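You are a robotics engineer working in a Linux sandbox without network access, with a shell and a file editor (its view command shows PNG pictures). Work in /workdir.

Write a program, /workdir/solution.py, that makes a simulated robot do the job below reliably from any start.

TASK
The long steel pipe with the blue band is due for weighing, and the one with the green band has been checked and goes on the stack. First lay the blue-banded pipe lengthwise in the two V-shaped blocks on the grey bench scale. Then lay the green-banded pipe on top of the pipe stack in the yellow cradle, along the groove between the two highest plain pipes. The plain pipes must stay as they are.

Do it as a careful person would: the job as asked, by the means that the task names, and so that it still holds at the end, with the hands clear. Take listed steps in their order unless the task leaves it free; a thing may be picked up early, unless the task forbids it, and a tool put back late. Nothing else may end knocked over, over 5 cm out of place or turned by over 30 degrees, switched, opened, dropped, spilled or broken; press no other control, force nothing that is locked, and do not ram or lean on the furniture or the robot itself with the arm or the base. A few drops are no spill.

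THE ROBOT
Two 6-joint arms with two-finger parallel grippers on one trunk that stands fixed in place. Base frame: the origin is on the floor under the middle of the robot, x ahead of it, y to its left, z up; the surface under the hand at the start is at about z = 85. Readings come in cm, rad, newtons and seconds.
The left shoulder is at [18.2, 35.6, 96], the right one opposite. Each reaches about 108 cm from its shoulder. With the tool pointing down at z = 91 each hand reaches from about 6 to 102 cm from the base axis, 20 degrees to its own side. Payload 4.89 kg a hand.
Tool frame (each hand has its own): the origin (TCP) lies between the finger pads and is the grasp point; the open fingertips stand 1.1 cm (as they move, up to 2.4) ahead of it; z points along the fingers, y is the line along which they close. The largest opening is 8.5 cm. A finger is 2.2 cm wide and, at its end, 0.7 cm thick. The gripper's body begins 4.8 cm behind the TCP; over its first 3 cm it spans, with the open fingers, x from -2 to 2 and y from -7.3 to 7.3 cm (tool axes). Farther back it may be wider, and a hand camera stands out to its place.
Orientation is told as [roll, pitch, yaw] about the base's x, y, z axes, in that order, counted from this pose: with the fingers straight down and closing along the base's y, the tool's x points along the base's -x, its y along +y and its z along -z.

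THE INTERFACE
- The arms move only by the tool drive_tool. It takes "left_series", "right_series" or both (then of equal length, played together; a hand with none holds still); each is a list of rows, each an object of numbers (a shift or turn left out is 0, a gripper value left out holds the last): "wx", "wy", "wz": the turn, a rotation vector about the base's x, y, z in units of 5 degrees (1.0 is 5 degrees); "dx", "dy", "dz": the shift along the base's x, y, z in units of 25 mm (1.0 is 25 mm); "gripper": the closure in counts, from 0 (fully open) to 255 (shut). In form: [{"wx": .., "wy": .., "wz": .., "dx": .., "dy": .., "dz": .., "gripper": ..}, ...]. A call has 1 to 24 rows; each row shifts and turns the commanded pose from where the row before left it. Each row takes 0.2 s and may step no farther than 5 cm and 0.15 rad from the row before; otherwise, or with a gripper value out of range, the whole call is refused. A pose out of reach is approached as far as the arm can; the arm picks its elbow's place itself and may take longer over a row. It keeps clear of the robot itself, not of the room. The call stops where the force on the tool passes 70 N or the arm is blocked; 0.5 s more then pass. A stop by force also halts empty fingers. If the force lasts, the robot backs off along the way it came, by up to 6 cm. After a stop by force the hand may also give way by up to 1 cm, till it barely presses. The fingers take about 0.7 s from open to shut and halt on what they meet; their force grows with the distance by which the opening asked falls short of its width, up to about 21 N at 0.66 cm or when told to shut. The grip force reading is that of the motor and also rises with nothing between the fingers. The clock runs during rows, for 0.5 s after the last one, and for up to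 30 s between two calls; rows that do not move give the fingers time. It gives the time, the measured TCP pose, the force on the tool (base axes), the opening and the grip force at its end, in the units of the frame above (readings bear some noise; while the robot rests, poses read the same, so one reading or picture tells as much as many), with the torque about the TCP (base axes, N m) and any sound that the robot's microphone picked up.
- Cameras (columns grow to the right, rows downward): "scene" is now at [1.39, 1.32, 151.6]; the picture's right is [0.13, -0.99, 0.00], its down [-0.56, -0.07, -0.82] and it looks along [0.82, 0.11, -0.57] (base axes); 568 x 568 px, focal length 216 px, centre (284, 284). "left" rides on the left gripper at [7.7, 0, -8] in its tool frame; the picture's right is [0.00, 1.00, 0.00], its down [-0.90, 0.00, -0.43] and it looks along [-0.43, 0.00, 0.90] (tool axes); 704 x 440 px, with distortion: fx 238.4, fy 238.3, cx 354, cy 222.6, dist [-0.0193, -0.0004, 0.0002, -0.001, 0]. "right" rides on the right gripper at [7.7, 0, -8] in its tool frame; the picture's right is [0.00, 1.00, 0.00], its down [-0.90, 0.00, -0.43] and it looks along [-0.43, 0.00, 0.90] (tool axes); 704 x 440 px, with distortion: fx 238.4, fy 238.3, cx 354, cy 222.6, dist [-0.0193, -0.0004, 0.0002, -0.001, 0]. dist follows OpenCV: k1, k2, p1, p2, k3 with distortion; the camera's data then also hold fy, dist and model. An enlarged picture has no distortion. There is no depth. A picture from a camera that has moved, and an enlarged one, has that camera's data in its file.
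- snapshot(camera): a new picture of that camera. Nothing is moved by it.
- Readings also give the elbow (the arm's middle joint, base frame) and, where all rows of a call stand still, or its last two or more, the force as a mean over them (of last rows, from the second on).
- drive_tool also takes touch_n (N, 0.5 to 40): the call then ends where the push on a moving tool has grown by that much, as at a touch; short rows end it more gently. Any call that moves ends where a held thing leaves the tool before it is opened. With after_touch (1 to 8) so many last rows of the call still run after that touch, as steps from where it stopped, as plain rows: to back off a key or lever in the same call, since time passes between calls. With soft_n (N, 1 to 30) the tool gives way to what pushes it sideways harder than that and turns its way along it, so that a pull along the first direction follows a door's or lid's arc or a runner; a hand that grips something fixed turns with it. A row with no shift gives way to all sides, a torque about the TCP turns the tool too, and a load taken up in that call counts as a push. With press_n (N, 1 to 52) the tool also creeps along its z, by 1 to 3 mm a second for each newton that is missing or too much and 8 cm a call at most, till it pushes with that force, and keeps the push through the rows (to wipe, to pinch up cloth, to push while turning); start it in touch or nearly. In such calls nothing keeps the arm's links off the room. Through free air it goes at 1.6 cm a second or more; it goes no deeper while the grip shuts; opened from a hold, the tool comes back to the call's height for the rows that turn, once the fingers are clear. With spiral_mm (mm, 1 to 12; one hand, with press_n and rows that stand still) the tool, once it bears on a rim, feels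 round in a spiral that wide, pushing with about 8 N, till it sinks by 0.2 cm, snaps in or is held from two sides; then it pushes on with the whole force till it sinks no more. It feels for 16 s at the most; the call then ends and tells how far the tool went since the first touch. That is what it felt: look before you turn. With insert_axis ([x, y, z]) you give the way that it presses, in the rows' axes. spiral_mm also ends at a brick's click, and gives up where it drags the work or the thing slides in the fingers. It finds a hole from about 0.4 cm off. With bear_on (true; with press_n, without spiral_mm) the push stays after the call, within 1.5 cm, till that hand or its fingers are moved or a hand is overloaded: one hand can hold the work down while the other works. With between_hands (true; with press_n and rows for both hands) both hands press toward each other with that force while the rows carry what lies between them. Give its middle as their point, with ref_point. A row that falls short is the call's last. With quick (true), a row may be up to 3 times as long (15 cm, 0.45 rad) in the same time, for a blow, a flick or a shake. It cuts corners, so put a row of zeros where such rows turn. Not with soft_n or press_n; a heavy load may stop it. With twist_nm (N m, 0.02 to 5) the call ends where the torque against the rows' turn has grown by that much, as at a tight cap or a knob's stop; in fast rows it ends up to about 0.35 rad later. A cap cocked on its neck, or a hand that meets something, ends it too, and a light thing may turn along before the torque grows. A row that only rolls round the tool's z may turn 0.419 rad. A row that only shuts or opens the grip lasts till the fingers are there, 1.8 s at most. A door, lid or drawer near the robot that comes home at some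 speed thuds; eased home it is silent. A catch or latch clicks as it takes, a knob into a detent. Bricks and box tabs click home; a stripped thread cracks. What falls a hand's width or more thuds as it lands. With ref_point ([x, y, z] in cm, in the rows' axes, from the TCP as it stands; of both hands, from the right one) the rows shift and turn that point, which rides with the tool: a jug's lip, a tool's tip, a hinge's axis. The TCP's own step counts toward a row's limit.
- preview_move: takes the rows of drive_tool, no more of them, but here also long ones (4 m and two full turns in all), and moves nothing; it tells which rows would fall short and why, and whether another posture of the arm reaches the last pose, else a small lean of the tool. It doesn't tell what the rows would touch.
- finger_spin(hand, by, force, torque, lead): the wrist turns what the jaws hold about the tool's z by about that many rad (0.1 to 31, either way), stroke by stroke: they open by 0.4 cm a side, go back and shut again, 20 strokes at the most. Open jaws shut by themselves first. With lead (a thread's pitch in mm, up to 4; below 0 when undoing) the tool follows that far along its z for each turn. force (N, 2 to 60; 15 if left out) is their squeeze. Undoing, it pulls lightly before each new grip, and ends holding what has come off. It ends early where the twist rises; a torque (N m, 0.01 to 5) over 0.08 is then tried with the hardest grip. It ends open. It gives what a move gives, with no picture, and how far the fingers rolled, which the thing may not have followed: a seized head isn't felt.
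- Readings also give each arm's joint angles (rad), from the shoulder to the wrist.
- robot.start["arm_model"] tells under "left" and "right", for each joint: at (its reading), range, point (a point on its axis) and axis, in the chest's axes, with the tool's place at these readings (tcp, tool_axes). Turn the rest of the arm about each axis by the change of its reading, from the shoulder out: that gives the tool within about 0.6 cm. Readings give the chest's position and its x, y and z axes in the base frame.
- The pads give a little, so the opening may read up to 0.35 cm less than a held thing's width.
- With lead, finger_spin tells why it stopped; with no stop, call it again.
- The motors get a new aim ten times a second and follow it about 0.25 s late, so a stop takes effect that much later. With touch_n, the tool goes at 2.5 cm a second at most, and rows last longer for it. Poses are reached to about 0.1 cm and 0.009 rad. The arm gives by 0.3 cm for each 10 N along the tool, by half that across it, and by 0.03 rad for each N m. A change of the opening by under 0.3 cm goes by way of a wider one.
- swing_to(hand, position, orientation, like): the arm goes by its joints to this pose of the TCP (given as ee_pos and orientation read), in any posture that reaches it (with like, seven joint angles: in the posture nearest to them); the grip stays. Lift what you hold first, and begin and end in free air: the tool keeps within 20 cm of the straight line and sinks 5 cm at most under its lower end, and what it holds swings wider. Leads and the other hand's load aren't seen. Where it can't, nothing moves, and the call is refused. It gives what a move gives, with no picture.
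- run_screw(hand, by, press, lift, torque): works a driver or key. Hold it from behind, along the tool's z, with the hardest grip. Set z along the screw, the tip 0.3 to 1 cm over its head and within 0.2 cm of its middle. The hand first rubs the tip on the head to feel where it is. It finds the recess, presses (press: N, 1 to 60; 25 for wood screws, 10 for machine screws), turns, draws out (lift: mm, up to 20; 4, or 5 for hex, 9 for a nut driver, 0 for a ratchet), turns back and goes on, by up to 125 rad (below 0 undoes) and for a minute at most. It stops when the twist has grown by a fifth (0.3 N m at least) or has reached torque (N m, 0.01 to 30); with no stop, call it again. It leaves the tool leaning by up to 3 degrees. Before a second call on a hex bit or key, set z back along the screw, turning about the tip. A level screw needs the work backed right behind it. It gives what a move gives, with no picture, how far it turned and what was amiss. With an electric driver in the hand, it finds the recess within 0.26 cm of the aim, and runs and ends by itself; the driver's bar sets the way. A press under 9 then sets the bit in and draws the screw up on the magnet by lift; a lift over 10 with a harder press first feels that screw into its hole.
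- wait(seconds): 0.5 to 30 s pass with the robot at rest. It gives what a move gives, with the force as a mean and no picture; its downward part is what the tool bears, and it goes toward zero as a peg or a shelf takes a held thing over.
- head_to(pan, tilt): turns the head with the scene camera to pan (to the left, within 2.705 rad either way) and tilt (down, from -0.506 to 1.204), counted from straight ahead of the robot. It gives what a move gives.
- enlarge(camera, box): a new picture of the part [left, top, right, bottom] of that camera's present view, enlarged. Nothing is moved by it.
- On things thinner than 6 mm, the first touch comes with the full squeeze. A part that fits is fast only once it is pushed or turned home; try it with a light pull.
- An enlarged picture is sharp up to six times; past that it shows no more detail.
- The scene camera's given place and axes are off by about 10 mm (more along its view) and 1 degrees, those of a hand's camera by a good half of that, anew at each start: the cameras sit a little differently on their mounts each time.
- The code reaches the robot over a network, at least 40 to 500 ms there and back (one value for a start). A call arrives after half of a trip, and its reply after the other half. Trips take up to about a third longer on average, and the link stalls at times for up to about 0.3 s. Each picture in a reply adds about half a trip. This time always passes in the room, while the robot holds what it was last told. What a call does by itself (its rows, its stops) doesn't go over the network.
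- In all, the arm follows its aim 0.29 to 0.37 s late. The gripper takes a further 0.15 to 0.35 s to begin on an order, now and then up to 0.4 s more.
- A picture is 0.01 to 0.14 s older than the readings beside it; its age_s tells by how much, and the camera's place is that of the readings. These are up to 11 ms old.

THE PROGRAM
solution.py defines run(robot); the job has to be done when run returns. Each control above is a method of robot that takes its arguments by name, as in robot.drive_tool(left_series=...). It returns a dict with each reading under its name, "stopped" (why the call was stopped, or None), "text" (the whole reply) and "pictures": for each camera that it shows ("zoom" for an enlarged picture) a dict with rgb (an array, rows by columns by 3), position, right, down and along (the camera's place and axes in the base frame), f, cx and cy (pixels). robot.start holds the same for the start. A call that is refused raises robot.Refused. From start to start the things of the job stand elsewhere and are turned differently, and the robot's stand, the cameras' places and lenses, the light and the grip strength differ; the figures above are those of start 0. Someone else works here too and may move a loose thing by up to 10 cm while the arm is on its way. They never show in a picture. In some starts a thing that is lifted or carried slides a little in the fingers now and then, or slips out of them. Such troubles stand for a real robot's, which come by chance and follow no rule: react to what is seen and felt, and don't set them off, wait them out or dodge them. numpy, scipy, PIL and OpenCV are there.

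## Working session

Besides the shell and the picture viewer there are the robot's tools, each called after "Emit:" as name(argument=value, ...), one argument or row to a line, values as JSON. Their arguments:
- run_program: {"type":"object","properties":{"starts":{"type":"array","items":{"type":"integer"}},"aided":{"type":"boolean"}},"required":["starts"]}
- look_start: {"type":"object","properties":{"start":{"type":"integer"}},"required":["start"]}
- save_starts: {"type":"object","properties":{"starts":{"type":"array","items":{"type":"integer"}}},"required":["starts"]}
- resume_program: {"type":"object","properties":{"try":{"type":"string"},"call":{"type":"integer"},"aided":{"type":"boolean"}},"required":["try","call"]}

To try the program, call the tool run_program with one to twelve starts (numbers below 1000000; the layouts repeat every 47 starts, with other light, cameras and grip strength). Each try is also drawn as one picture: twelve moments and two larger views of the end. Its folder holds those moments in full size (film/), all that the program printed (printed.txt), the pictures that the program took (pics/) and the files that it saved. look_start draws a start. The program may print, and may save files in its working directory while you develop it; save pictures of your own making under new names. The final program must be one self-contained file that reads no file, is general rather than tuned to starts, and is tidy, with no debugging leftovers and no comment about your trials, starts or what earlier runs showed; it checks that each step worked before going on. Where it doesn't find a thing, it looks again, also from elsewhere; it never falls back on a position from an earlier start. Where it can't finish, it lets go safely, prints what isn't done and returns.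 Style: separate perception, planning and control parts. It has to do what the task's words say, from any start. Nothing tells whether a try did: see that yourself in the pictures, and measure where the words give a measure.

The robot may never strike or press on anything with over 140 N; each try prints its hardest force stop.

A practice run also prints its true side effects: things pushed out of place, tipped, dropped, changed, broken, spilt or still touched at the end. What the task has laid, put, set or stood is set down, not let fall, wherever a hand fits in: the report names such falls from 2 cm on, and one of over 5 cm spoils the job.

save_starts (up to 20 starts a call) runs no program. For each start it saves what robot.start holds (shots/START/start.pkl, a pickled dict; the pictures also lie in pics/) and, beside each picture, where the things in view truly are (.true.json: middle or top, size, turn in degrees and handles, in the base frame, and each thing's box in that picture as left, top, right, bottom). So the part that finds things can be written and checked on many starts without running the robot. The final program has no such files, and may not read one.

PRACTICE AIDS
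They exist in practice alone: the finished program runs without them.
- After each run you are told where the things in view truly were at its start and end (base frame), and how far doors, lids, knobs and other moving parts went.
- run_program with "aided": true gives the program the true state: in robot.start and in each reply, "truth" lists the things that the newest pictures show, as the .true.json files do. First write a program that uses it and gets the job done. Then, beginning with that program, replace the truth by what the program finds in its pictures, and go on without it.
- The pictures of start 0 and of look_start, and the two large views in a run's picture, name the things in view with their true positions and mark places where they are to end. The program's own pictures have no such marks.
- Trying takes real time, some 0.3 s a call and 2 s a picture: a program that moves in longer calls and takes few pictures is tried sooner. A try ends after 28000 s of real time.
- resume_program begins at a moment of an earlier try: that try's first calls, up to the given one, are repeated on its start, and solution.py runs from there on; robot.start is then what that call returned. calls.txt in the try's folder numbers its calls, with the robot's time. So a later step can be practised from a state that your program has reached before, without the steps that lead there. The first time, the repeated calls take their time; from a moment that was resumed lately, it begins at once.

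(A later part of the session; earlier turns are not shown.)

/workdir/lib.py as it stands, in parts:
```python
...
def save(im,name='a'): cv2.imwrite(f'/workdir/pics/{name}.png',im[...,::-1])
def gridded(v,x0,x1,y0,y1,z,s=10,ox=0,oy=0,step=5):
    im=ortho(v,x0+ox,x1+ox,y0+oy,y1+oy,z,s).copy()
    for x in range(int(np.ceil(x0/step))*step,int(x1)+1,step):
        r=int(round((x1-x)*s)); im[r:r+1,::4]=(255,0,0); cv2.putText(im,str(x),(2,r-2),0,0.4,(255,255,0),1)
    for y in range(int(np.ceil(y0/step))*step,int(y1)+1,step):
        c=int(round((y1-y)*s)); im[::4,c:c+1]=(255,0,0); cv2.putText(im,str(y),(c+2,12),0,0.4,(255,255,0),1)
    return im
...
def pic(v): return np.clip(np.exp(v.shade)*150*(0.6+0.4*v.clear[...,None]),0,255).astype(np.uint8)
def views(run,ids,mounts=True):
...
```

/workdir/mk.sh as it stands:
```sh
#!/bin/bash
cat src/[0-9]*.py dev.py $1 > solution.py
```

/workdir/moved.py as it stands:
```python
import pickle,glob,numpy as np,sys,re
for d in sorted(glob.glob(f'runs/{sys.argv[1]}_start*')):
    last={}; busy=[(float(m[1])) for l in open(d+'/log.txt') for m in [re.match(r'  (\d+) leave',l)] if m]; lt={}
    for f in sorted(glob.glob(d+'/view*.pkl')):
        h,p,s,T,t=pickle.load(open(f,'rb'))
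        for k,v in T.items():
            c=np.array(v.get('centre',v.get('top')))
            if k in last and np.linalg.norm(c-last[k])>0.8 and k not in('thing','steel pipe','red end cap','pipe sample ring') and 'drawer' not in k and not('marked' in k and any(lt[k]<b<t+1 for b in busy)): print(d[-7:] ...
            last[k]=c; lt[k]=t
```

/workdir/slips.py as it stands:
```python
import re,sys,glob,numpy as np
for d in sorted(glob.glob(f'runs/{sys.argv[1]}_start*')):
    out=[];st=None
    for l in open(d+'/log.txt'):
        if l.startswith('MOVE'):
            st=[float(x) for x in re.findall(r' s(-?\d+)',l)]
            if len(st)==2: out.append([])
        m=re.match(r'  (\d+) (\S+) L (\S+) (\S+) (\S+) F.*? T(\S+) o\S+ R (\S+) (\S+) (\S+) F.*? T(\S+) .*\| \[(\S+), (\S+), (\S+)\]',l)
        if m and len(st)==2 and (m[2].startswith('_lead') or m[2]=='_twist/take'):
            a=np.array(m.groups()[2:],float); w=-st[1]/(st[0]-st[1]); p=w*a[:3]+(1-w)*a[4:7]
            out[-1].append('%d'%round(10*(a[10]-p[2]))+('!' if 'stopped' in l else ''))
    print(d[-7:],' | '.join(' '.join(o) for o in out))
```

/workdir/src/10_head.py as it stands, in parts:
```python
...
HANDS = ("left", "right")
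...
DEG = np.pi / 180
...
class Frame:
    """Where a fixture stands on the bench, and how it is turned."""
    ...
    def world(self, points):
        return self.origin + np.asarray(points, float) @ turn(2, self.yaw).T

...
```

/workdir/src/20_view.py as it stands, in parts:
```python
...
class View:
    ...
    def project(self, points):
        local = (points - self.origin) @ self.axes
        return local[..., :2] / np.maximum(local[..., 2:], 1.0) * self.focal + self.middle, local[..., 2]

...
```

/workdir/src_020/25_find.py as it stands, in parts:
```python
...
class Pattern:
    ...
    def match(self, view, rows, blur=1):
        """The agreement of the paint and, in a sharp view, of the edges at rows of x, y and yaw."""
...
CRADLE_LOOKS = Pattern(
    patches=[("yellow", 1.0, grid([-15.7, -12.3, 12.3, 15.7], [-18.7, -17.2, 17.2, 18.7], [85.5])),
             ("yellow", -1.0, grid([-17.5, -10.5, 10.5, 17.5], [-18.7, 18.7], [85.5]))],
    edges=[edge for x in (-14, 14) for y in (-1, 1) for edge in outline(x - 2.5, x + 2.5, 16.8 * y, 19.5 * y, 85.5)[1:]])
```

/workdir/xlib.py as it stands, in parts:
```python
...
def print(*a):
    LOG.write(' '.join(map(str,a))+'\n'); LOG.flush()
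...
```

View /workdir/runs/021_start101/film.png

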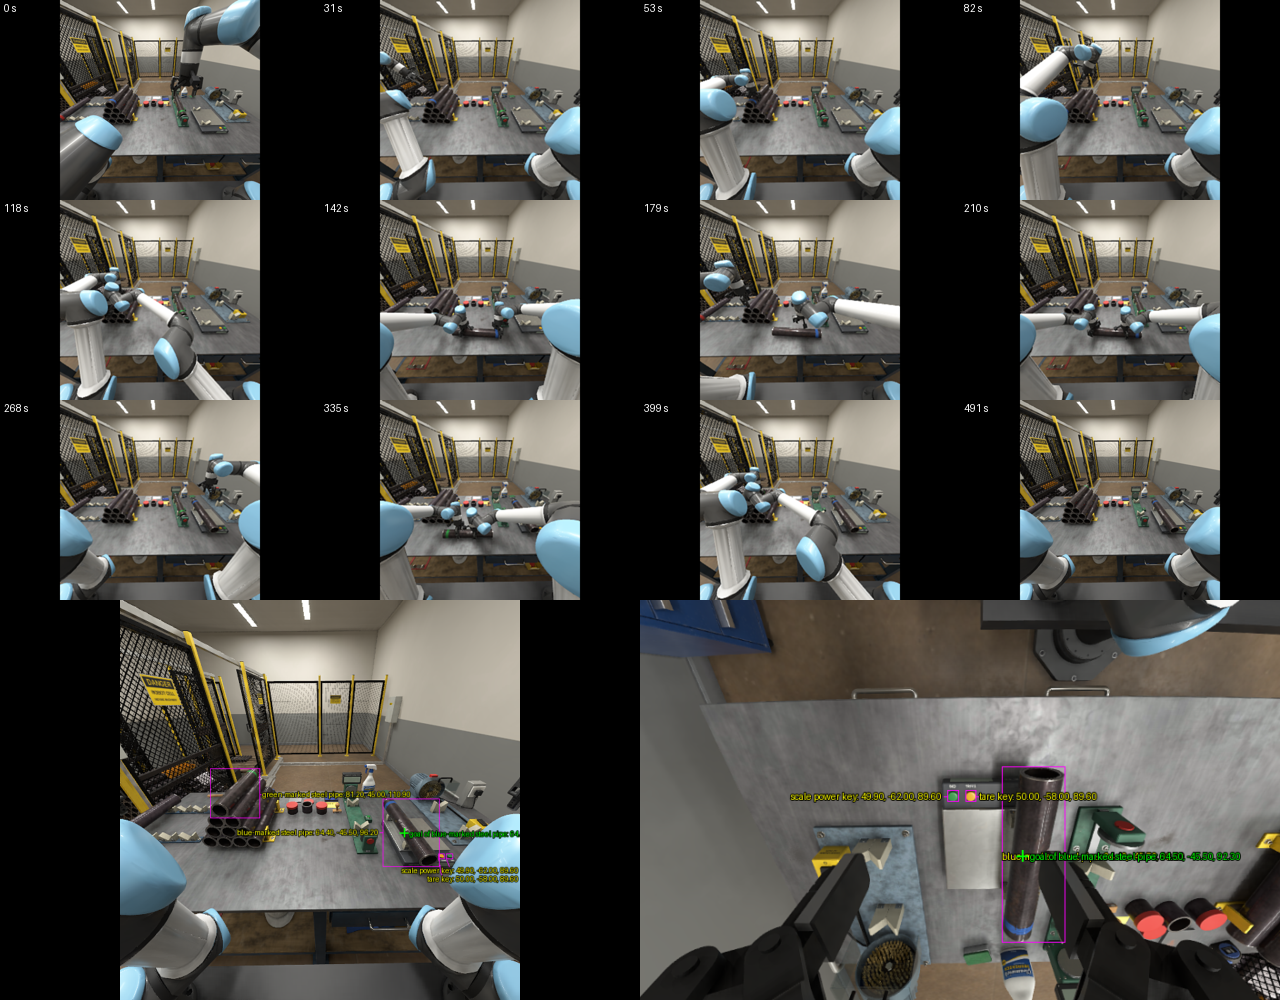

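```bash
cd /workdir; ls runs/021_start101 runs/021_start101/film; tail -n +1 runs/021_start101/calls.txt | cut -c1-200 | sed -n 1,12p
```

```text
runs/021_start101:
calls.txt
film
film.png
pics
printed.txt
solution.py

runs/021_start101/film:
00_0s.png
01_31s.png
02_53s.png
03_82s.png
04_118s.png
05_142s.png
06_179s.png
07_210s.png
08_268s.png
09_335s.png
10_399s.png
11_491s.png
1 3.4 s drive_tool
2 3.4 s snapshot
3 3.5 s snapshot
4 7.3 s drive_tool
5 7.4 s snapshot
6 7.5 s snapshot
7 11.5 s drive_tool
8 11.5 s snapshot
9 11.6 s snapshot
10 15.6 s drive_tool
11 15.7 s snapshot
12 15.8 s snapshot
```

```bash
cd /workdir; ./mk.sh; wc -l solution.py
```

```text
1472 solution.py
```

Emit:
run_program(
  starts=[163,166,167,170,175,176,177,178,179,180,182,183],
  aided=true,
)

```text
start 163: the program ran to its end; ended at 717 s after 269 calls; force stops 0; side effects: none; picture: runs/022_start163/film.png
truly, at the start (base frame, cm): blue-marked steel pipe middle [75.8, 45.0, 110.9], turned -90.0 degrees; scale cradle top [65.0, -45.5, 92.3], turned -90.0 degrees; green-marked steel pipe middle [75.9, -25.0, 94.4], turned 90.0 degrees; pipe stack top top [76.0, 45.0, 107.1], turned -90.0 degrees; gauge anvil middle [52.0, -25.0, 93.0], slid to -0.0 (shut 0.0, open 6.2)
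truly, at the end (base frame, cm): blue-marked steel pipe middle [64.7, -45.5, 96.2], turned -90.0 degrees; scale cradle top [65.0, -45.5, 92.3], turned -90.0 degrees; green-marked steel pipe middle [75.5, 45.0, 111.0], turned -90.0 degrees; scale power key middle [50.5, -62.0, 89.6], slid to -0.0 (shut 0.0, open 0.4); tare key middle [50.5, -58.0, 89.6], slid to -0.0 (shut 0.0, open 0.4)
truly, parts that move: gauge anvil slides from 0 (shut) to 62 (open) mm: -0 at the start, -0 to -0 on the way, -0 at the end; tare key slides from 0 (shut) to 4 (open) mm: -0 at the start, -0 to -0 on the way, -0 at the end; scale power key slides from 0 (shut) to 4 (open) mm: -0 at the start, -0 to -0 on the way, -0 at the end; gauge power key slides from 0 (shut) to 4 (open) mm: -0 at the start, -0 to -0 on the way, -0 at the end; degreaser spray trigger turns from 0 (shut) to 20 (open) degrees: -0 at the start, -0 to -0 on the way, -0 at the end; left bench drawer slides from 0 (shut) to 340 (open) mm: 0 at the start, 0 to 0 on the way, 0 at the end; deburrer hood turns from 0 (shut) to 100 (open) degrees: -0 at the start, -0 to -0 on the way, -0 at the end; deburrer switch turns from -9 (shut) to 9 (open) degrees: -9 at the start, -9 to -9 on the way, -9 at the end
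Looking again: the pipe slipped out of a hand.
Done: the blue pipe lies in the scale's V-blocks and the green one on the stack.

start 166: the program ran to its end; ended at 483 s after 190 calls; force stops 0; side effects: none; picture: runs/022_start166/film.png
truly, at the start (base frame, cm): blue-marked steel pipe middle [75.8, 45.0, 110.9], turned -90.0 degrees; scale cradle top [65.8, -45.5, 92.3], turned -90.0 degrees; green-marked steel pipe middle [79.8, -25.0, 94.4], turned -90.0 degrees; pipe stack top top [76.0, 45.0, 107.1], turned -90.0 degrees; gauge anvil middle [52.0, -25.0, 93.0], slid to -0.0 (shut 0.0, open 6.2)
truly, at the end (base frame, cm): blue-marked steel pipe middle [65.6, -45.5, 96.2], turned 90.0 degrees; scale cradle top [65.8, -45.5, 92.3], turned -90.0 degrees; green-marked steel pipe middle [76.1, 45.0, 111.0], turned 90.0 degrees; scale power key middle [51.3, -62.0, 89.6], slid to -0.0 (shut 0.0, open 0.4); tare key middle [51.3, -58.0, 89.6], slid to -0.0 (shut 0.0, open 0.4)
truly, parts that move: gauge anvil slides from 0 (shut) to 62 (open) mm: -0 at the start, -0 to -0 on the way, -0 at the end; tare key slides from 0 (shut) to 4 (open) mm: -0 at the start, -0 to -0 on the way, -0 at the end; scale power key slides from 0 (shut) to 4 (open) mm: -0 at the start, -0 to -0 on the way, -0 at the end; gauge power key slides from 0 (shut) to 4 (open) mm: -0 at the start, -0 to -0 on the way, -0 at the end; degreaser spray trigger turns from 0 (shut) to 20 (open) degrees: -0 at the start, -0 to -0 on the way, -0 at the end; left bench drawer slides from 0 (shut) to 340 (open) mm: 0 at the start, 0 to 0 on the way, 0 at the end; deburrer hood turns from 0 (shut) to 100 (open) degrees: -0 at the start, -0 to -0 on the way,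 -0 at the end; deburrer switch turns from -9 (shut) to 9 (open) degrees: -9 at the start, -9 to -9 on the way, -9 at the end
Done: the blue pipe lies in the scale's V-blocks and the green one on the stack.

start 167: the program ran to its end; ended at 558 s after 225 calls; force stops 0; side effects: none; picture: runs/022_start167/film.png
truly, at the start (base frame, cm): blue-marked steel pipe middle [75.8, 45.0, 110.9], turned -90.0 degrees; scale cradle top [86.6, -45.5, 92.3], turned -90.0 degrees; green-marked steel pipe middle [79.8, -25.0, 94.4], turned -90.0 degrees; pipe stack top top [76.0, 45.0, 107.1], turned -90.0 degrees; gauge anvil middle [52.0, -25.0, 93.0], slid to -0.0 (shut 0.0, open 6.2)
truly, at the end (base frame, cm): blue-marked steel pipe middle [85.2, -45.5, 96.2], turned 90.0 degrees; scale cradle top [86.6, -45.5, 92.3], turned -90.0 degrees; green-marked steel pipe middle [75.8, 45.0, 111.0], turned 90.0 degrees
truly, parts that move: gauge anvil slides from 0 (shut) to 62 (open) mm: -0 at the start, -0 to -0 on the way, -0 at the end; gauge power key slides from 0 (shut) to 4 (open) mm: -0 at the start, -0 to -0 on the way, -0 at the end; tare key slides from 0 (shut) to 4 (open) mm: -0 at the start, -0 to -0 on the way, -0 at the end; scale power key slides from 0 (shut) to 4 (open) mm: -0 at the start, -0 to -0 on the way, -0 at the end; left bench drawer slides from 0 (shut) to 340 (open) mm: 0 at the start, 0 to 0 on the way, 0 at the end; deburrer hood turns from 0 (shut) to 100 (open) degrees: -0 at the start, -0 to -0 on the way, -0 at the end; degreaser spray trigger turns from 0 (shut) to 20 (open) degrees: -0 at the start, -0 to -0 on the way, -0 at the end; wire wheel turns from 0 (shut) to 360 (open) degrees: 0 at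 the start, 0 to 0 on the way, 0 at the end
Done: the blue pipe lies in the scale's V-blocks and the green one on the stack.

start 170: the program ran to its end; ended at 535 s after 218 calls; force stops 0; side effects: none; picture: runs/022_start170/film.png
truly, at the start (base frame, cm): blue-marked steel pipe middle [75.8, 40.0, 110.9], turned -90.0 degrees; scale cradle top [78.5, -50.5, 92.3], turned -90.0 degrees; green-marked steel pipe middle [79.8, -30.0, 94.4], turned -90.0 degrees; pipe stack top top [76.0, 40.0, 107.1], turned -90.0 degrees; gauge anvil middle [52.0, -30.0, 93.0], slid to -0.0 (shut 0.0, open 6.2)
truly, at the end (base frame, cm): blue-marked steel pipe middle [77.3, -50.5, 96.2], turned 90.0 degrees; scale cradle top [78.5, -50.5, 92.3], turned -90.0 degrees; green-marked steel pipe middle [75.8, 40.0, 110.9], turned 90.0 degrees
truly, parts that move: gauge anvil slides from 0 (shut) to 62 (open) mm: -0 at the start, -0 to -0 on the way, -0 at the end; gauge power key slides from 0 (shut) to 4 (open) mm: -0 at the start, -0 to -0 on the way, -0 at the end; tare key slides from 0 (shut) to 4 (open) mm: -0 at the start, -0 to -0 on the way, -0 at the end; scale power key slides from 0 (shut) to 4 (open) mm: -0 at the start, -0 to -0 on the way, -0 at the end; degreaser spray trigger turns from 0 (shut) to 20 (open) degrees: -0 at the start, -0 to -0 on the way, -0 at the end; left bench drawer slides from 0 (shut) to 340 (open) mm: 0 at the start, 0 to 0 on the way, 0 at the end; deburrer hood turns from 0 (shut) to 100 (open) degrees: -0 at the start, -0 to -0 on the way, -0 at the end; wire wheel turns from 0 (shut) to 360 (open) degrees: 0 at the start, 0 to 0 on the way, 0 at the end
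Done: the blue pipe lies in the scale's V-blocks and the green one on the stack.

start 175: the program ran to its end; ended at 511 s after 187 calls; force stops 0; side effects: none; picture: runs/022_start175/film.png
truly, at the start (base frame, cm): blue-marked steel pipe middle [80.8, 45.0, 110.9], turned -90.0 degrees; scale cradle top [61.8, -45.5, 92.3], turned -90.0 degrees; green-marked steel pipe middle [84.8, -25.0, 94.4], turned -90.0 degrees; pipe stack top top [81.0, 45.0, 107.1], turned -90.0 degrees
truly, at the end (base frame, cm): blue-marked steel pipe middle [61.8, -45.5, 96.2], turned 90.0 degrees; scale cradle top [61.8, -45.5, 92.3], turned -90.0 degrees; green-marked steel pipe middle [81.0, 45.0, 111.0], turned 90.0 degrees; scale power key middle [47.3, -62.0, 89.6], slid to -0.0 (shut 0.0, open 0.4); tare key middle [47.3, -58.0, 89.6], slid to -0.0 (shut 0.0, open 0.4)
truly, parts that move: gauge anvil slides from 0 (shut) to 62 (open) mm: -0 at the start, -0 to -0 on the way, -0 at the end; tare key slides from 0 (shut) to 4 (open) mm: -0 at the start, -0 to -0 on the way, -0 at the end; scale power key slides from 0 (shut) to 4 (open) mm: -0 at the start, -0 to -0 on the way, -0 at the end; gauge power key slides from 0 (shut) to 4 (open) mm: -0 at the start, -0 to -0 on the way, -0 at the end; left bench drawer slides from 0 (shut) to 340 (open) mm: 0 at the start, 0 to 0 on the way, 0 at the end; right bench drawer slides from 0 (shut) to 340 (open) mm: 0 at the start, 0 to 0 on the way, 0 at the end; deburrer hood turns from 0 (shut) to 100 (open) degrees: -0 at the start, -0 to -0 on the way, -0 at the end; deburrer switch turns from -9 (shut) to 9 (open) degrees: -9 at the start, -9 to -9 on the way, -9 at the end
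Done: the blue pipe lies in the scale's V-blocks and the green one on the stack.

start 176: the program ran to its end; ended at 537 s after 228 calls; force stops 1, the hardest at 70 N; side effects: none; picture: runs/022_start176/film.png
truly, at the start (base frame, cm): blue-marked steel pipe middle [75.8, 45.0, 110.9], turned -90.0 degrees; scale cradle top [74.0, -49.7, 92.3], turned -90.0 degrees; green-marked steel pipe middle [75.8, -23.0, 95.2], turned 100.0 degrees; pipe stack top top [76.0, 45.0, 107.1], turned -90.0 degrees; gauge anvil middle [52.0, -25.0, 93.0], slid to -0.0 (shut 0.0, open 6.2)
truly, at the end (base frame, cm): blue-marked steel pipe middle [73.8, -49.7, 96.2], turned 90.0 degrees; scale cradle top [74.0, -49.7, 92.3], turned -90.0 degrees; green-marked steel pipe middle [76.2, 45.0, 111.0], turned -90.0 degrees; tare key middle [59.5, -62.2, 89.6], slid to -0.0 (shut 0.0, open 0.4); scale power key middle [59.5, -66.2, 89.6], slid to -0.0 (shut 0.0, open 0.4)
truly, parts that move: gauge anvil slides from 0 (shut) to 62 (open) mm: -0 at the start, -0 to -0 on the way, -0 at the end; tare key slides from 0 (shut) to 4 (open) mm: -0 at the start, -0 to -0 on the way, -0 at the end; gauge power key slides from 0 (shut) to 4 (open) mm: -0 at the start, -0 to -0 on the way, -0 at the end; scale power key slides from 0 (shut) to 4 (open) mm: -0 at the start, -0 to -0 on the way, -0 at the end; degreaser spray trigger turns from 0 (shut) to 20 (open) degrees: -0 at the start, -0 to -0 on the way, -0 at the end; left bench drawer slides from 0 (shut) to 340 (open) mm: 0 at the start, 0 to 0 on the way, 0 at the end; deburrer hood turns from 0 (shut) to 100 (open) degrees: -0 at the start, -0 to -0 on the way, -0 at the end; deburrer switch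 turns from -9 (shut) to 9 (open) degrees: -9 at the start, -9 to -9 on the way, -9 at the end
Done: the blue pipe lies in the scale's V-blocks and the green one on the stack.

start 177: the program ran to its end; ended at 119 s after 33 calls; force stops 0; side effects: none; picture: runs/022_start177/film.png
truly, at the start (base frame, cm): blue-marked steel pipe middle [75.8, 45.0, 110.9], turned -90.0 degrees; scale cradle top [79.5, -45.5, 92.3], turned -90.0 degrees; green-marked steel pipe middle [76.6, -25.0, 94.4], turned -90.0 degrees
truly, at the end (base frame, cm): blue-marked steel pipe middle [75.8, 45.0, 110.9], turned -90.0 degrees; scale cradle top [79.5, -45.5, 92.3], turned -90.0 degrees; green-marked steel pipe middle [76.6, -25.0, 94.4], turned -90.0 degrees
truly, parts that move: gauge anvil slides from 0 (shut) to 62 (open) mm: -0 at the start, -0 to -0 on the way, -0 at the end; tare key slides from 0 (shut) to 4 (open) mm: -0 at the start, -0 to -0 on the way, -0 at the end; scale power key slides from 0 (shut) to 4 (open) mm: -0 at the start, -0 to -0 on the way, -0 at the end; gauge power key slides from 0 (shut) to 4 (open) mm: -0 at the start, -0 to -0 on the way, -0 at the end
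Looking again: the arms cannot get at the blue pipe.
Looking again: the arms cannot get at the blue pipe.
Looking again: the arms cannot get at the blue pipe.
Looking again: the arms cannot get at the blue pipe.
Not done: the blue pipe is not on the scale and the green one is not on the stack, because the arms cannot get at the blue pipe.

start 178: the program ran to its end; ended at 575 s after 221 calls; force stops 0; side effects: none; picture: runs/022_start178/film.png
truly, at the start (base frame, cm): blue-marked steel pipe middle [75.8, 40.0, 110.9], turned -90.0 degrees; scale cradle top [81.2, -50.5, 92.3], turned -90.0 degrees; green-marked steel pipe middle [79.8, -30.0, 94.4], turned -90.0 degrees; pipe stack top top [76.0, 40.0, 107.1], turned -90.0 degrees; gauge anvil middle [52.0, -30.0, 93.0], slid to -0.0 (shut 0.0, open 6.2)
truly, at the end (base frame, cm): blue-marked steel pipe middle [80.7, -50.5, 96.2], turned 90.0 degrees; scale cradle top [81.2, -50.5, 92.3], turned -90.0 degrees; green-marked steel pipe middle [76.0, 40.0, 110.9], turned 90.0 degrees
truly, parts that move: gauge anvil slides from 0 (shut) to 62 (open) mm: -0 at the start, -0 to -0 on the way, -0 at the end; gauge power key slides from 0 (shut) to 4 (open) mm: -0 at the start, -0 to -0 on the way, -0 at the end; tare key slides from 0 (shut) to 4 (open) mm: -0 at the start, -0 to -0 on the way, -0 at the end; scale power key slides from 0 (shut) to 4 (open) mm: -0 at the start, -0 to -0 on the way, -0 at the end; degreaser spray trigger turns from 0 (shut) to 20 (open) degrees: -0 at the start, -0 to -0 on the way, -0 at the end; left bench drawer slides from 0 (shut) to 340 (open) mm: 0 at the start, 0 to 0 on the way, 0 at the end; deburrer hood turns from 0 (shut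) to 100 (open) degrees: -0 at the start, -0 to -0 on the way, -0 at the end; wire wheel turns from 0 (shut) to 360 (open) degrees: 0 at the start, 0 to 0 on the way, 0 at the end
Done: the blue pipe lies in the scale's V-blocks and the green one on the stack.

start 179: the program ran to its end; ended at 592 s after 225 calls; force stops 0; side effects: none; picture: runs/022_start179/film.png
truly, at the start (base frame, cm): blue-marked steel pipe middle [75.8, 50.0, 110.9], turned -90.0 degrees; scale cradle top [87.5, -40.5, 92.3], turned -90.0 degrees; green-marked steel pipe middle [77.9, -20.0, 94.4], turned 90.0 degrees; pipe stack top top [76.0, 50.0, 107.1], turned -90.0 degrees; gauge anvil middle [52.0, -20.0, 93.0], slid to -0.0 (shut 0.0, open 6.2)
truly, at the end (base frame, cm): blue-marked steel pipe middle [86.2, -40.5, 96.2], turned 90.0 degrees; scale cradle top [87.5, -40.5, 92.3], turned -90.0 degrees; green-marked steel pipe middle [75.1, 50.0, 110.9], turned -90.0 degrees
truly, parts that move: gauge anvil slides from 0 (shut) to 62 (open) mm: -0 at the start, -0 to -0 on the way, -0 at the end; tare key slides from 0 (shut) to 4 (open) mm: -0 at the start, -0 to -0 on the way, -0 at the end; scale power key slides from 0 (shut) to 4 (open) mm: -0 at the start, -0 to -0 on the way, -0 at the end; gauge power key slides from 0 (shut) to 4 (open) mm: -0 at the start, -0 to -0 on the way, -0 at the end; deburrer hood turns from 0 (shut) to 100 (open) degrees: -0 at the start, -0 to -0 on the way, -0 at the end; left bench drawer slides from 0 (shut) to 340 (open) mm: 0 at the start, 0 to 0 on the way, 0 at the end; degreaser spray trigger turns from 0 (shut) to 20 (open) degrees: -0 at the start, -0 to -0 on the way, -0 at the end; wire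 wheel turns from 0 (shut) to 360 (open) degrees: 0 at the start, 0 to 0 on the way, 0 at the end
Done: the blue pipe lies in the scale's V-blocks and the green one on the stack.

start 180: the program ran to its end; ended at 566 s after 211 calls; force stops 0; side effects: none; picture: runs/022_start180/film.png
truly, at the start (base frame, cm): blue-marked steel pipe middle [80.8, 40.0, 110.9], turned -90.0 degrees; scale cradle top [83.0, -50.5, 92.3], turned -90.0 degrees; green-marked steel pipe middle [84.9, -30.0, 94.4], turned -90.0 degrees; pipe stack top top [81.0, 40.0, 107.1], turned -90.0 degrees
truly, at the end (base frame, cm): blue-marked steel pipe middle [83.3, -50.5, 96.2], turned 90.0 degrees; green-marked steel pipe middle [81.1, 40.0, 111.0], turned 90.0 degrees
truly, parts that move: gauge anvil slides from 0 (shut) to 62 (open) mm: -0 at the start, -0 to -0 on the way, -0 at the end; tare key slides from 0 (shut) to 4 (open) mm: -0 at the start, -0 to -0 on the way, -0 at the end; gauge power key slides from 0 (shut) to 4 (open) mm: -0 at the start, -0 to -0 on the way, -0 at the end; scale power key slides from 0 (shut) to 4 (open) mm: -0 at the start, -0 to -0 on the way, -0 at the end; left bench drawer slides from 0 (shut) to 340 (open) mm: 0 at the start, 0 to 0 on the way, 0 at the end; deburrer hood turns from 0 (shut) to 100 (open) degrees: -0 at the start, -0 to -0 on the way, -0 at the end; wire wheel turns from 0 (shut) to 360 (open) degrees: 0 at the start, 0 to 0 on the way, 0 at the end; degreaser spray trigger turns from 0 (shut) to 20 (open) degrees: -0 at the start, -0 to -0 on the way, -0 at the end
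Done: the blue pipe lies in the scale's V-blocks and the green one on the stack.

start 182: the program ran to its end; ended at 582 s after 221 calls; force stops 0; side effects: none; picture: runs/022_start182/film.png
truly, at the start (base frame, cm): blue-marked steel pipe middle [75.8, 45.0, 110.9], turned -90.0 degrees; scale cradle top [79.2, -45.5, 92.3], turned -90.0 degrees; green-marked steel pipe middle [79.8, -25.0, 94.4], turned -90.0 degrees; pipe stack top top [76.0, 45.0, 107.1], turned -90.0 degrees; gauge anvil middle [52.0, -25.0, 93.0], slid to -0.0 (shut 0.0, open 6.2)
truly, at the end (base frame, cm): blue-marked steel pipe middle [79.6, -45.5, 96.2], turned 90.0 degrees; scale cradle top [79.2, -45.5, 92.3], turned -90.0 degrees; green-marked steel pipe middle [76.0, 45.0, 111.0], turned 90.0 degrees
truly, parts that move: gauge anvil slides from 0 (shut) to 62 (open) mm: -0 at the start, -0 to -0 on the way, -0 at the end; tare key slides from 0 (shut) to 4 (open) mm: -0 at the start, -0 to -0 on the way, -0 at the end; scale power key slides from 0 (shut) to 4 (open) mm: -0 at the start, -0 to -0 on the way, -0 at the end; gauge power key slides from 0 (shut) to 4 (open) mm: -0 at the start, -0 to -0 on the way, -0 at the end; left bench drawer slides from 0 (shut) to 340 (open) mm: 0 at the start, 0 to 0 on the way, 0 at the end; deburrer hood turns from 0 (shut) to 100 (open) degrees: -0 at the start, -0 to -0 on the way, -0 at the end; wire wheel turns from 0 (shut) to 360 (open) degrees: 0 at the start, 0 to 0 on the way, 0 at the end; degreaser spray trigger turns from 0 (shut) to 20 (open) degrees: -0 at the start, -0 to -0 on the way, -0 at the end
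Done: the blue pipe lies in the scale's V-blocks and the green one on the stack.

start 183: the program ran to its end; ended at 542 s after 232 calls; force stops 1, the hardest at 70 N; side effects: none; picture: runs/022_start183/film.png
truly, at the start (base frame, cm): blue-marked steel pipe middle [80.8, 45.0, 110.9], turned -90.0 degrees; scale cradle top [84.0, -45.5, 92.3], turned -90.0 degrees; green-marked steel pipe middle [84.8, -25.0, 94.4], turned -90.0 degrees; pipe stack top top [81.0, 45.0, 107.1], turned -90.0 degrees
truly, at the end (base frame, cm): blue-marked steel pipe middle [84.0, -45.5, 96.2], turned 90.0 degrees; scale cradle top [84.0, -45.5, 92.3], turned -90.0 degrees; green-marked steel pipe middle [81.2, 45.0, 111.0], turned 90.0 degrees
truly, parts that move: gauge anvil slides from 0 (shut) to 62 (open) mm: -0 at the start, -0 to -0 on the way, -0 at the end; tare key slides from 0 (shut) to 4 (open) mm: -0 at the start, -0 to -0 on the way, -0 at the end; scale power key slides from 0 (shut) to 4 (open) mm: -0 at the start, -0 to -0 on the way, -0 at the end; gauge power key slides from 0 (shut) to 4 (open) mm: -0 at the start, -0 to -0 on the way, -0 at the end; left bench drawer slides from 0 (shut) to 340 (open) mm: 0 at the start, 0 to 0 on the way, 0 at the end; deburrer hood turns from 0 (shut) to 100 (open) degrees: -0 at the start, -0 to -0 on the way, -0 at the end; wire wheel turns from 0 (shut) to 360 (open) degrees: 0 at the start, 0 to 0 on the way, 0 at the end; deburrer switch turns from -9 (shut) to 9 (open) degrees: -9 at the start, -9 to -9 on the way, -9 at the end
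Looking again: the pipe slipped out of a hand.
Done: the blue pipe lies in the scale's V-blocks and the green one on the stack.
```

```bash
cd /workdir; grep -v "^  " runs/022_start177/log.txt | cut -c1-260; python slips.py 022; python moved.py 022
```

```text
mount left [0.17, 0.04, 0.76] [0.12, 0.15, -0.35] 192
mount right [0.02, 0.85, 0.59] [-0.03, 0.56, 0.14] 129
SEE v8 scale [79.64, -45.37] -0.29 [79.5, -45.5, 92.3]
SEE v8 gauge [75.85, -25.54] 0.06 
SEE v8 cradle [77.55, 46.03] -4.49 
SEE v8 blue [[1.0, 1.0], [0.4, 1.0], [0.5, 0.8]] [75.77, 44.69, 110.36] [179.61, 1.67] err [-0.03, -0.31, -0.54]
SEE v8 green [[0.9, 0.9], [0.6, 0.8], [0.6, 1.0]] [76.4, -24.96, 94.24] [-179.98, 0.51] err [-0.2, 0.04, -0.16]
SEE v10 blue [[1.0, 1.0], [0.9, 1.0], [0.9, 0.9]] [75.91, 44.91, 111.04] [-179.74, -0.05] err [0.11, -0.09, 0.14]
MOVE blue f1.91 u9.3 l s6 l12 p-3 f0 t0 r s-19 l47 p-3 f0 t1 goal [44.64, 3.89, 88.8, 81.83, 0.0, -14.6] z [111.04, 117.57, 96.94, 92.3, 88.8]
TROUBLE the arms cannot get at the blue pipe
SEE v12 blue [[1.0, 1.0], [0.9, 0.9], [0.8, 0.8]] [75.85, 45.09, 110.74] [-179.52, 0.26] err [0.05, 0.09, -0.16]
MOVE blue f2.14 u9.7 l s6 l8 p-3 f0 t0 r s-19 l48 p-3 f0 t1 goal [43.9, 3.78, 88.8, 80.36, 0.0, -10.22] z [110.74, 117.66, 96.98, 92.3, 88.8]
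TROUBLE the arms cannot get at the blue pipe
SEE v14 blue [[1.0, 1.0], [0.9, 1.0], [0.8, 0.9]] [75.91, 44.93, 110.99] [-179.79, -0.24] err [0.11, -0.07, 0.09]
MOVE blue f2.01 u9.4 l s6 l11 p-3 f0 t0 r s-19 l47 p-3 f0 t1 goal [44.99, 3.95, 88.8, 84.5, 0.0, -14.97] z [110.99, 117.46, 96.85, 92.24, 88.8]
TROUBLE the arms cannot get at the blue pipe
SEE v16 blue [[1.0, 1.0], [0.9, 1.0], [0.9, 0.9]] [75.94, 44.91, 111.06] [-179.8, -0.21] err [0.14, -0.09, 0.16]
MOVE blue f1.94 u9.3 l s6 l12 p-3 f0 t0 r s-19 l47 p-3 f0 t1 goal [44.75, 3.92, 88.8, 82.36, 0.0, -15.02] z [111.06, 117.53, 96.91, 92.3, 88.8]
TROUBLE the arms cannot get at the blue pipe
SEE v18 blue [[1.0, 1.0], [0.9, 0.9], [0.8, 0.8]] [75.96, 44.92, 111.16] [-179.82, -0.18] err [0.16, -0.08, 0.26]
MOVE blue f1.85 u9.3 l s6 l13 p-3 f0 t0 r s-19 l48 p-3 f0 t1 goal [45.06, 3.94, 88.8, 84.11, 0.0, -16.49] z [111.16, 117.54, 96.91, 92.28, 88.8]
TROUBLE the arms cannot get at the blue pipe
tart163 10 9 9 5 2 3 | 10 9 7 2 | 10 9 8 8 5 5 | 9 9 7 1 0 0 | 7 7 -1 -3 -2 -3 | 9 10 9 4 2 2
tart166 9 8 9 3 0 0 | 10 9 -1 -4 -3 | 10 9 6 3 3 3 | 9 9 9 8 8 9
tart167 9 9 9 3 3 3 | 9 6 2 -2 -2 | 10 8 7 4 4 3 | 10 9 9 5 5 5
tart170 9 9 9 10 9 10 | 10 8 8 6 6 | 9 9 9 9 9 9 | 10 9 9 8 8 7
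tart175 9 9 9 9 10 10 | 10 9 9 8 8 | 8 8 8 8 9 8 | 9 9 8 8 8
tart176 8 8 9 7 5 5 | 9 9 6 2 1 | 9 8 8 7 7 7 | 9 9 9 -2! -1 -2 -2
tart177  |  |  |  | 
tart178 9 9 9 10 9 9 | 10 9 9 8 8 | 8 9 8 9 8 9 | 10 9 8 9 8 8
tart179 9 8 9 6 -1 -1 | 8 7 7 2 1 -2 | 10 10 9 9 8 8 | 10 9 8 8 8 8
tart180 10 7 6 5 0 0 | 10 10 4 0 0 | 8 7 7 5 -1 0 | 10 9 6 1 2
tart182 9 8 6 3 -2 -2 | 10 9 9 8 6 6 | 9 9 9 9 7 7 | 9 9 8 9 4 3
tart183 8 9 7 3 2 2 | 10 9 3 1 1 | 8 8 8 8 5 5 | 9 9 4! 3 2 2
```

View /workdir/runs/022_start177/film.png

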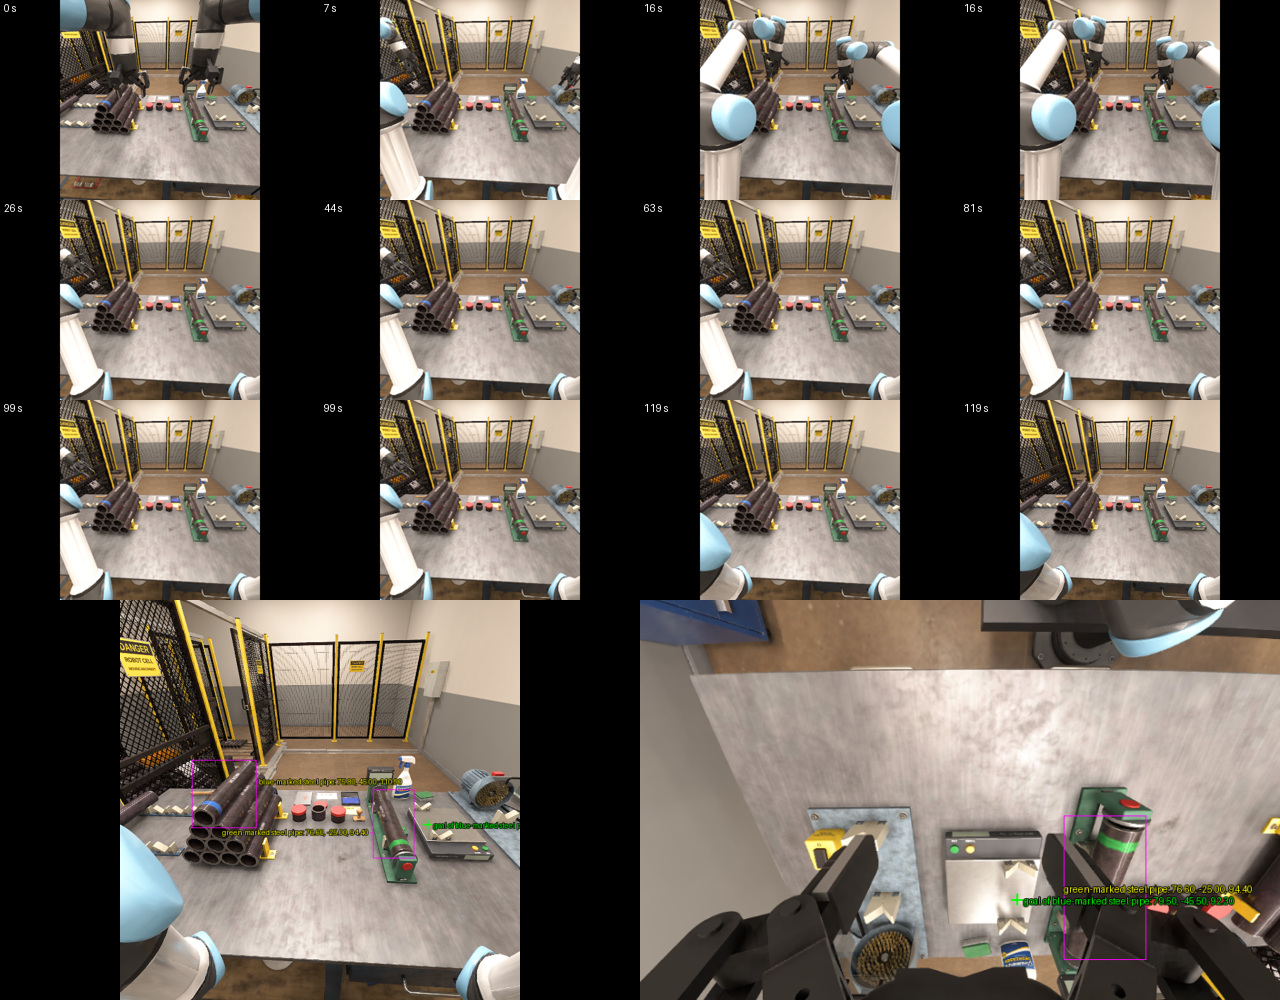

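```bash
cd /workdir; for d in runs/019* runs/020* runs/022*; do echo -n "$d "; grep -m1 "cradle" $d/log.txt | cut -d' ' -f4- | tr '\n' ' '; grep -m1 "gauge" $d/log.txt | cut -d' ' -f4-; done
cat > /tmp/a.py <<'E'
from lib import *
V=[v for v in views('/workdir/runs/022_start177',range(8)) if v.hand=='left']
ims=[]
for v in V:
    im=pic(v).copy()
    for tone,w,P in CRADLE_LOOKS.patches:
        for fr,c in((Frame(np.array([76,45,0.]),0),(255,0,0)),):
            px,d=v.project(fr.world(P))
            for p in px: cv2.circle(im,p.round().astype(int).tolist(),1,c if w>0 else (0,0,255),-1)
    ims.append(im)
    print(CRADLE_LOOKS.match(v,np.array([[76,45,0],[77.55,46.03,-4.49*DEG]])).round(2).tolist())
save(np.vstack([np.hstack(ims[:2]),np.hstack(ims[2:])]))
E
PYTHONPATH=. python /tmp/a.py
```

```text
runs/019_start1 [81.22, 45.24] -0.5  [80.66, -25.01] 0.92 
runs/019_start10 [76.14, 39.81] -0.09  [76.35, -30.43] 0.19 
runs/019_start16 [76.05, 39.73] -0.53  [76.05, -30.48] -0.67 
runs/019_start19 [76.07, 45.02] -0.13  [75.93, -25.51] -0.01 
runs/019_start23 [76.12, 45.17] -0.08  [75.86, -25.5] 0.31 
runs/019_start24 [75.89, 39.84] -0.08  [75.5, -29.99] 0.08 
runs/019_start27 [76.11, 40.17] 0.1  [76.31, -30.44] 0.3 
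runs/019_start32 [76.04, 50.34] 0.19  [75.8, -20.22] 0.45 
runs/019_start4 [75.88, 39.85] 0.06  [75.68, -30.28] -0.61 
runs/019_start43 [80.73, 50.13] 0.71  [80.74, -20.25] 0.55 
runs/019_start6 [76.26, 39.76] -0.1  [76.43, -30.39] -0.76 
runs/019_start9 [76.11, 40.06] 0.2  [76.2, -29.94] 0.12 
runs/020_start10 [76.21, 39.84] -0.1  [76.36, -30.39] 0.52 
runs/020_start13 [81.31, 45.19] -0.44  [80.77, -25.38] 0.35 
runs/020_start14 [76.22, 39.87] -0.03  [78.63, -30.16] -0.66 
runs/020_start27 [76.1, 40.17] 0.14  [76.3, -30.46] 0.3 
runs/020_start28 [76.05, 45.21] -0.07  [76.19, -25.28] -0.03 
runs/020_start30 [76.16, 45.23] -0.39  [75.68, -24.69] 1.99 
runs/020_start31 [76.02, 45.27] -0.18  [76.19, -25.45] 0.5 
runs/020_start33 [76.0, 50.0] -0.04  [76.02, -20.11] 0.32 
runs/020_start43 [81.06, 49.86] -0.05  [80.68, -20.27] 0.38 
runs/020_start45 [76.08, 45.07] 0.24  [75.94, -25.62] 0.16 
runs/020_start46 [81.09, 40.05] 0.03  [80.32, -29.93] 0.11 
runs/020_start9 [76.12, 40.19] 0.03  [76.2, -29.91] 0.06 
runs/022_start163 [76.1, 45.08] -0.16  [75.53, -25.48] 1.27 
runs/022_start166 [76.06, 45.1] -0.04  [75.93, -25.41] -0.04 
runs/022_start167 [76.26, 44.89] -0.26  [76.22, -25.46] 0.29 
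runs/022_start170 [76.27, 39.96] -0.18  [76.35, -30.4] -0.12 
runs/022_start175 [81.02, 45.04] -0.28  [81.02, -25.54] 0.05 
runs/022_start176 [76.18, 45.42] -0.01  [75.85, -25.54] -0.34 
runs/022_start177 [77.55, 46.03] -4.49  [75.85, -25.54] 0.06 
runs/022_start178 [76.12, 39.91] 0.21  [76.25, -30.46] -0.46 
runs/022_start179 [75.39, 50.36] 1.97  [75.91, -20.03] 0.39 
runs/022_start180 [80.82, 39.98] -0.03  [80.65, -30.66] 0.07 
runs/022_start182 [75.93, 44.98] -0.05  [75.48, -25.44] 1.44 
runs/022_start183 [80.99, 45.15] -0.11  [81.02, -25.19] 1.5 Traceback (most recent call last):
  File "/tmp/a.py", line 1, in <module>
    from lib import *
  File "/workdir/lib.py", line 2, in <module>
    exec(''.join(open(f).read() for f in sorted(glob.glob('/workdir/src/[0-9]*.py'))))
    ~~~~^^^^^^^^^^^^^^^^^^^^^^^^^^^^^^^^^^^^^^^^^^^^^^^^^^^^^^^^^^^^^^^^^^^^^^^^^^^^^^
  File "<string>", line 12, in <module>
ModuleNotFoundError: No module named 'cv2'
```

View /workdir/pics/a.png

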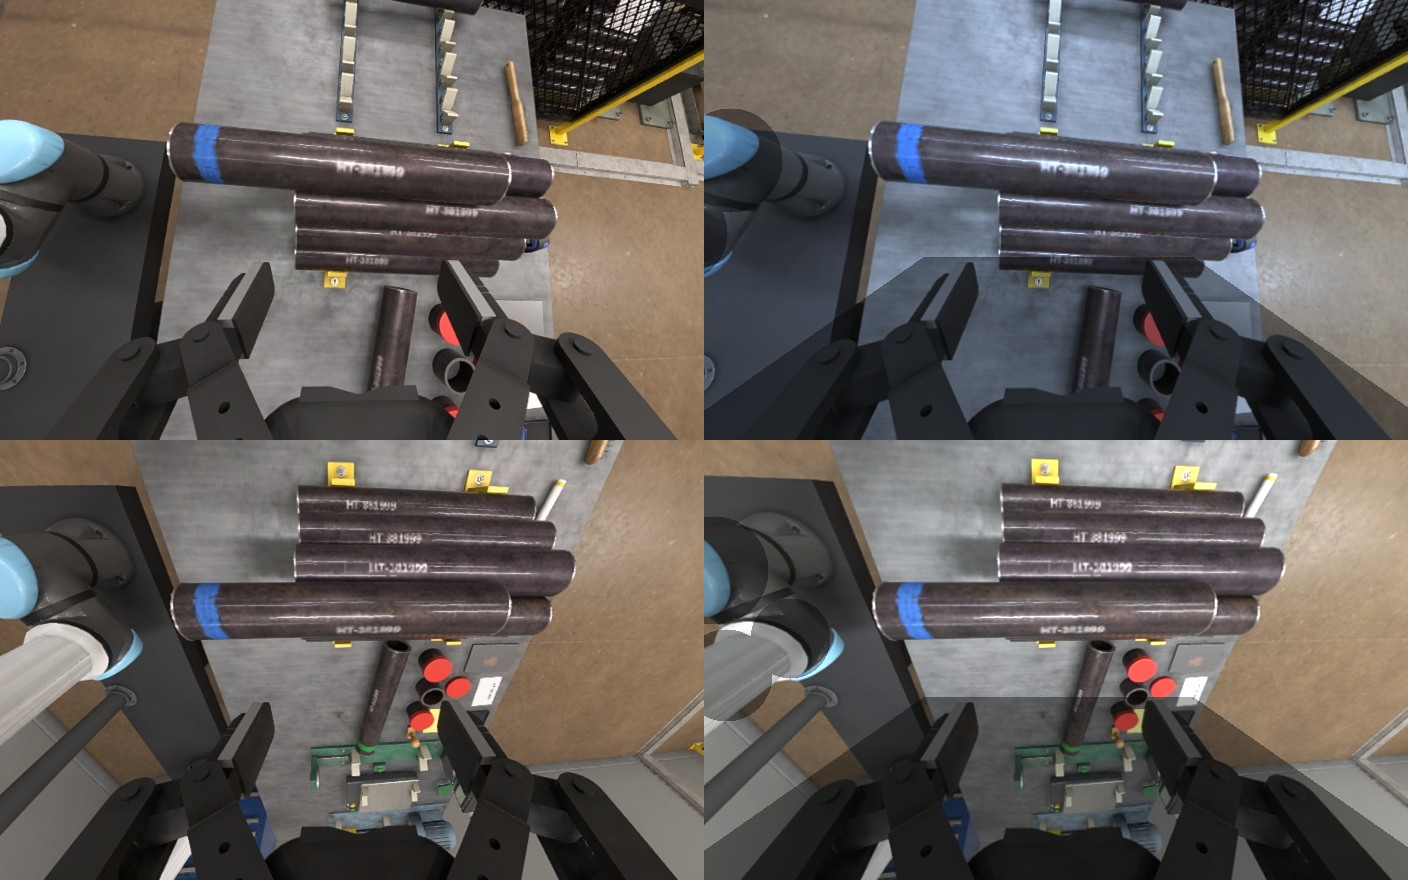

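```bash
cd /workdir; cp /tmp/a.py a.py; python a.py
```

```text
[[0.15, 0.44], [0.23, 0.38]]
[[0.13, 0.23], [0.06, 0.17]]
[[0.0, 0.14], [0.16, 0.12]]
[[0.06, 0.41], [0.25, 0.41]]
```

View /workdir/pics/a.png

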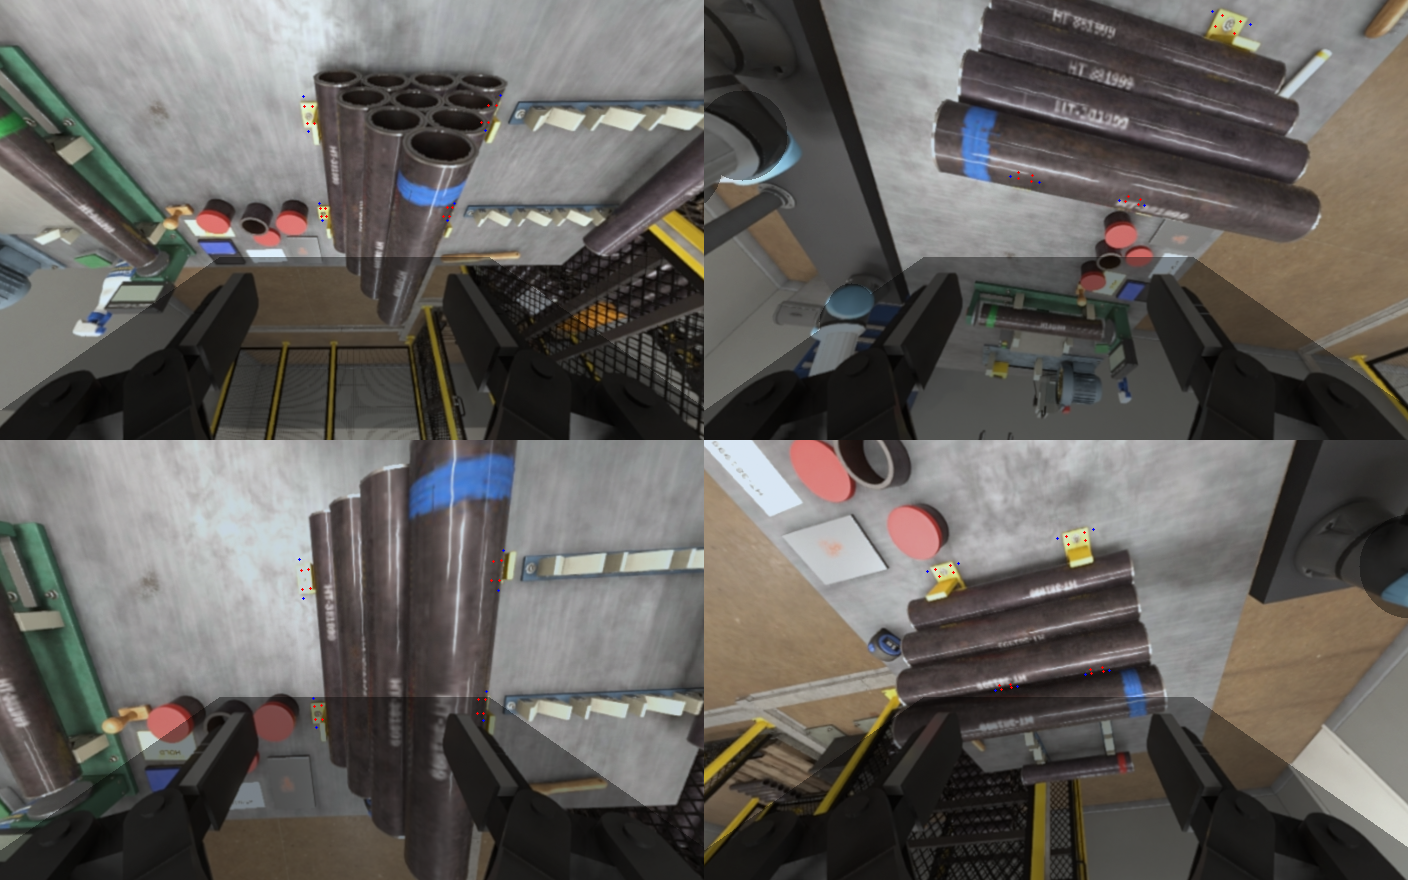

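```bash
cd /workdir; cat > surv.py <<'E'
from lib import *
RUNS=sorted(glob.glob('/workdir/runs/019*')+glob.glob('/workdir/runs/02[02-9]*'))
def survey(run):
    f='/tmp/s_'+os.path.basename(run)+'.pkl'
    V=views(run,range(8)); T=V[0].T
    b=np.array(T['blue-marked steel pipe']['centre']); cr=np.array([round(b[0]+.2),round(b[1]),0.])
    return {h:[v for v in V if v.hand==h] for h in HANDS},T,cr
E
cat > a.py <<'E'
from surv import *
V,T,cr=survey('/workdir/runs/022_start166')
ims=[gridded(v,-28,28,-24,24,z,12,cr[0],cr[1]) for v,z in((V['left'][3],85.5),(V['left'][3],97))]
g=[gridded(V['right'][2],-30,42,-14,14,z,9.333,cr[0],cr[1]-70.3) for z in(87,)]
ims+= [cv2.resize(g[0],(g[0].shape[1],ims[0].shape[0]))]
save(np.hstack(ims))
E
python a.py
```

```text
(no output)
```

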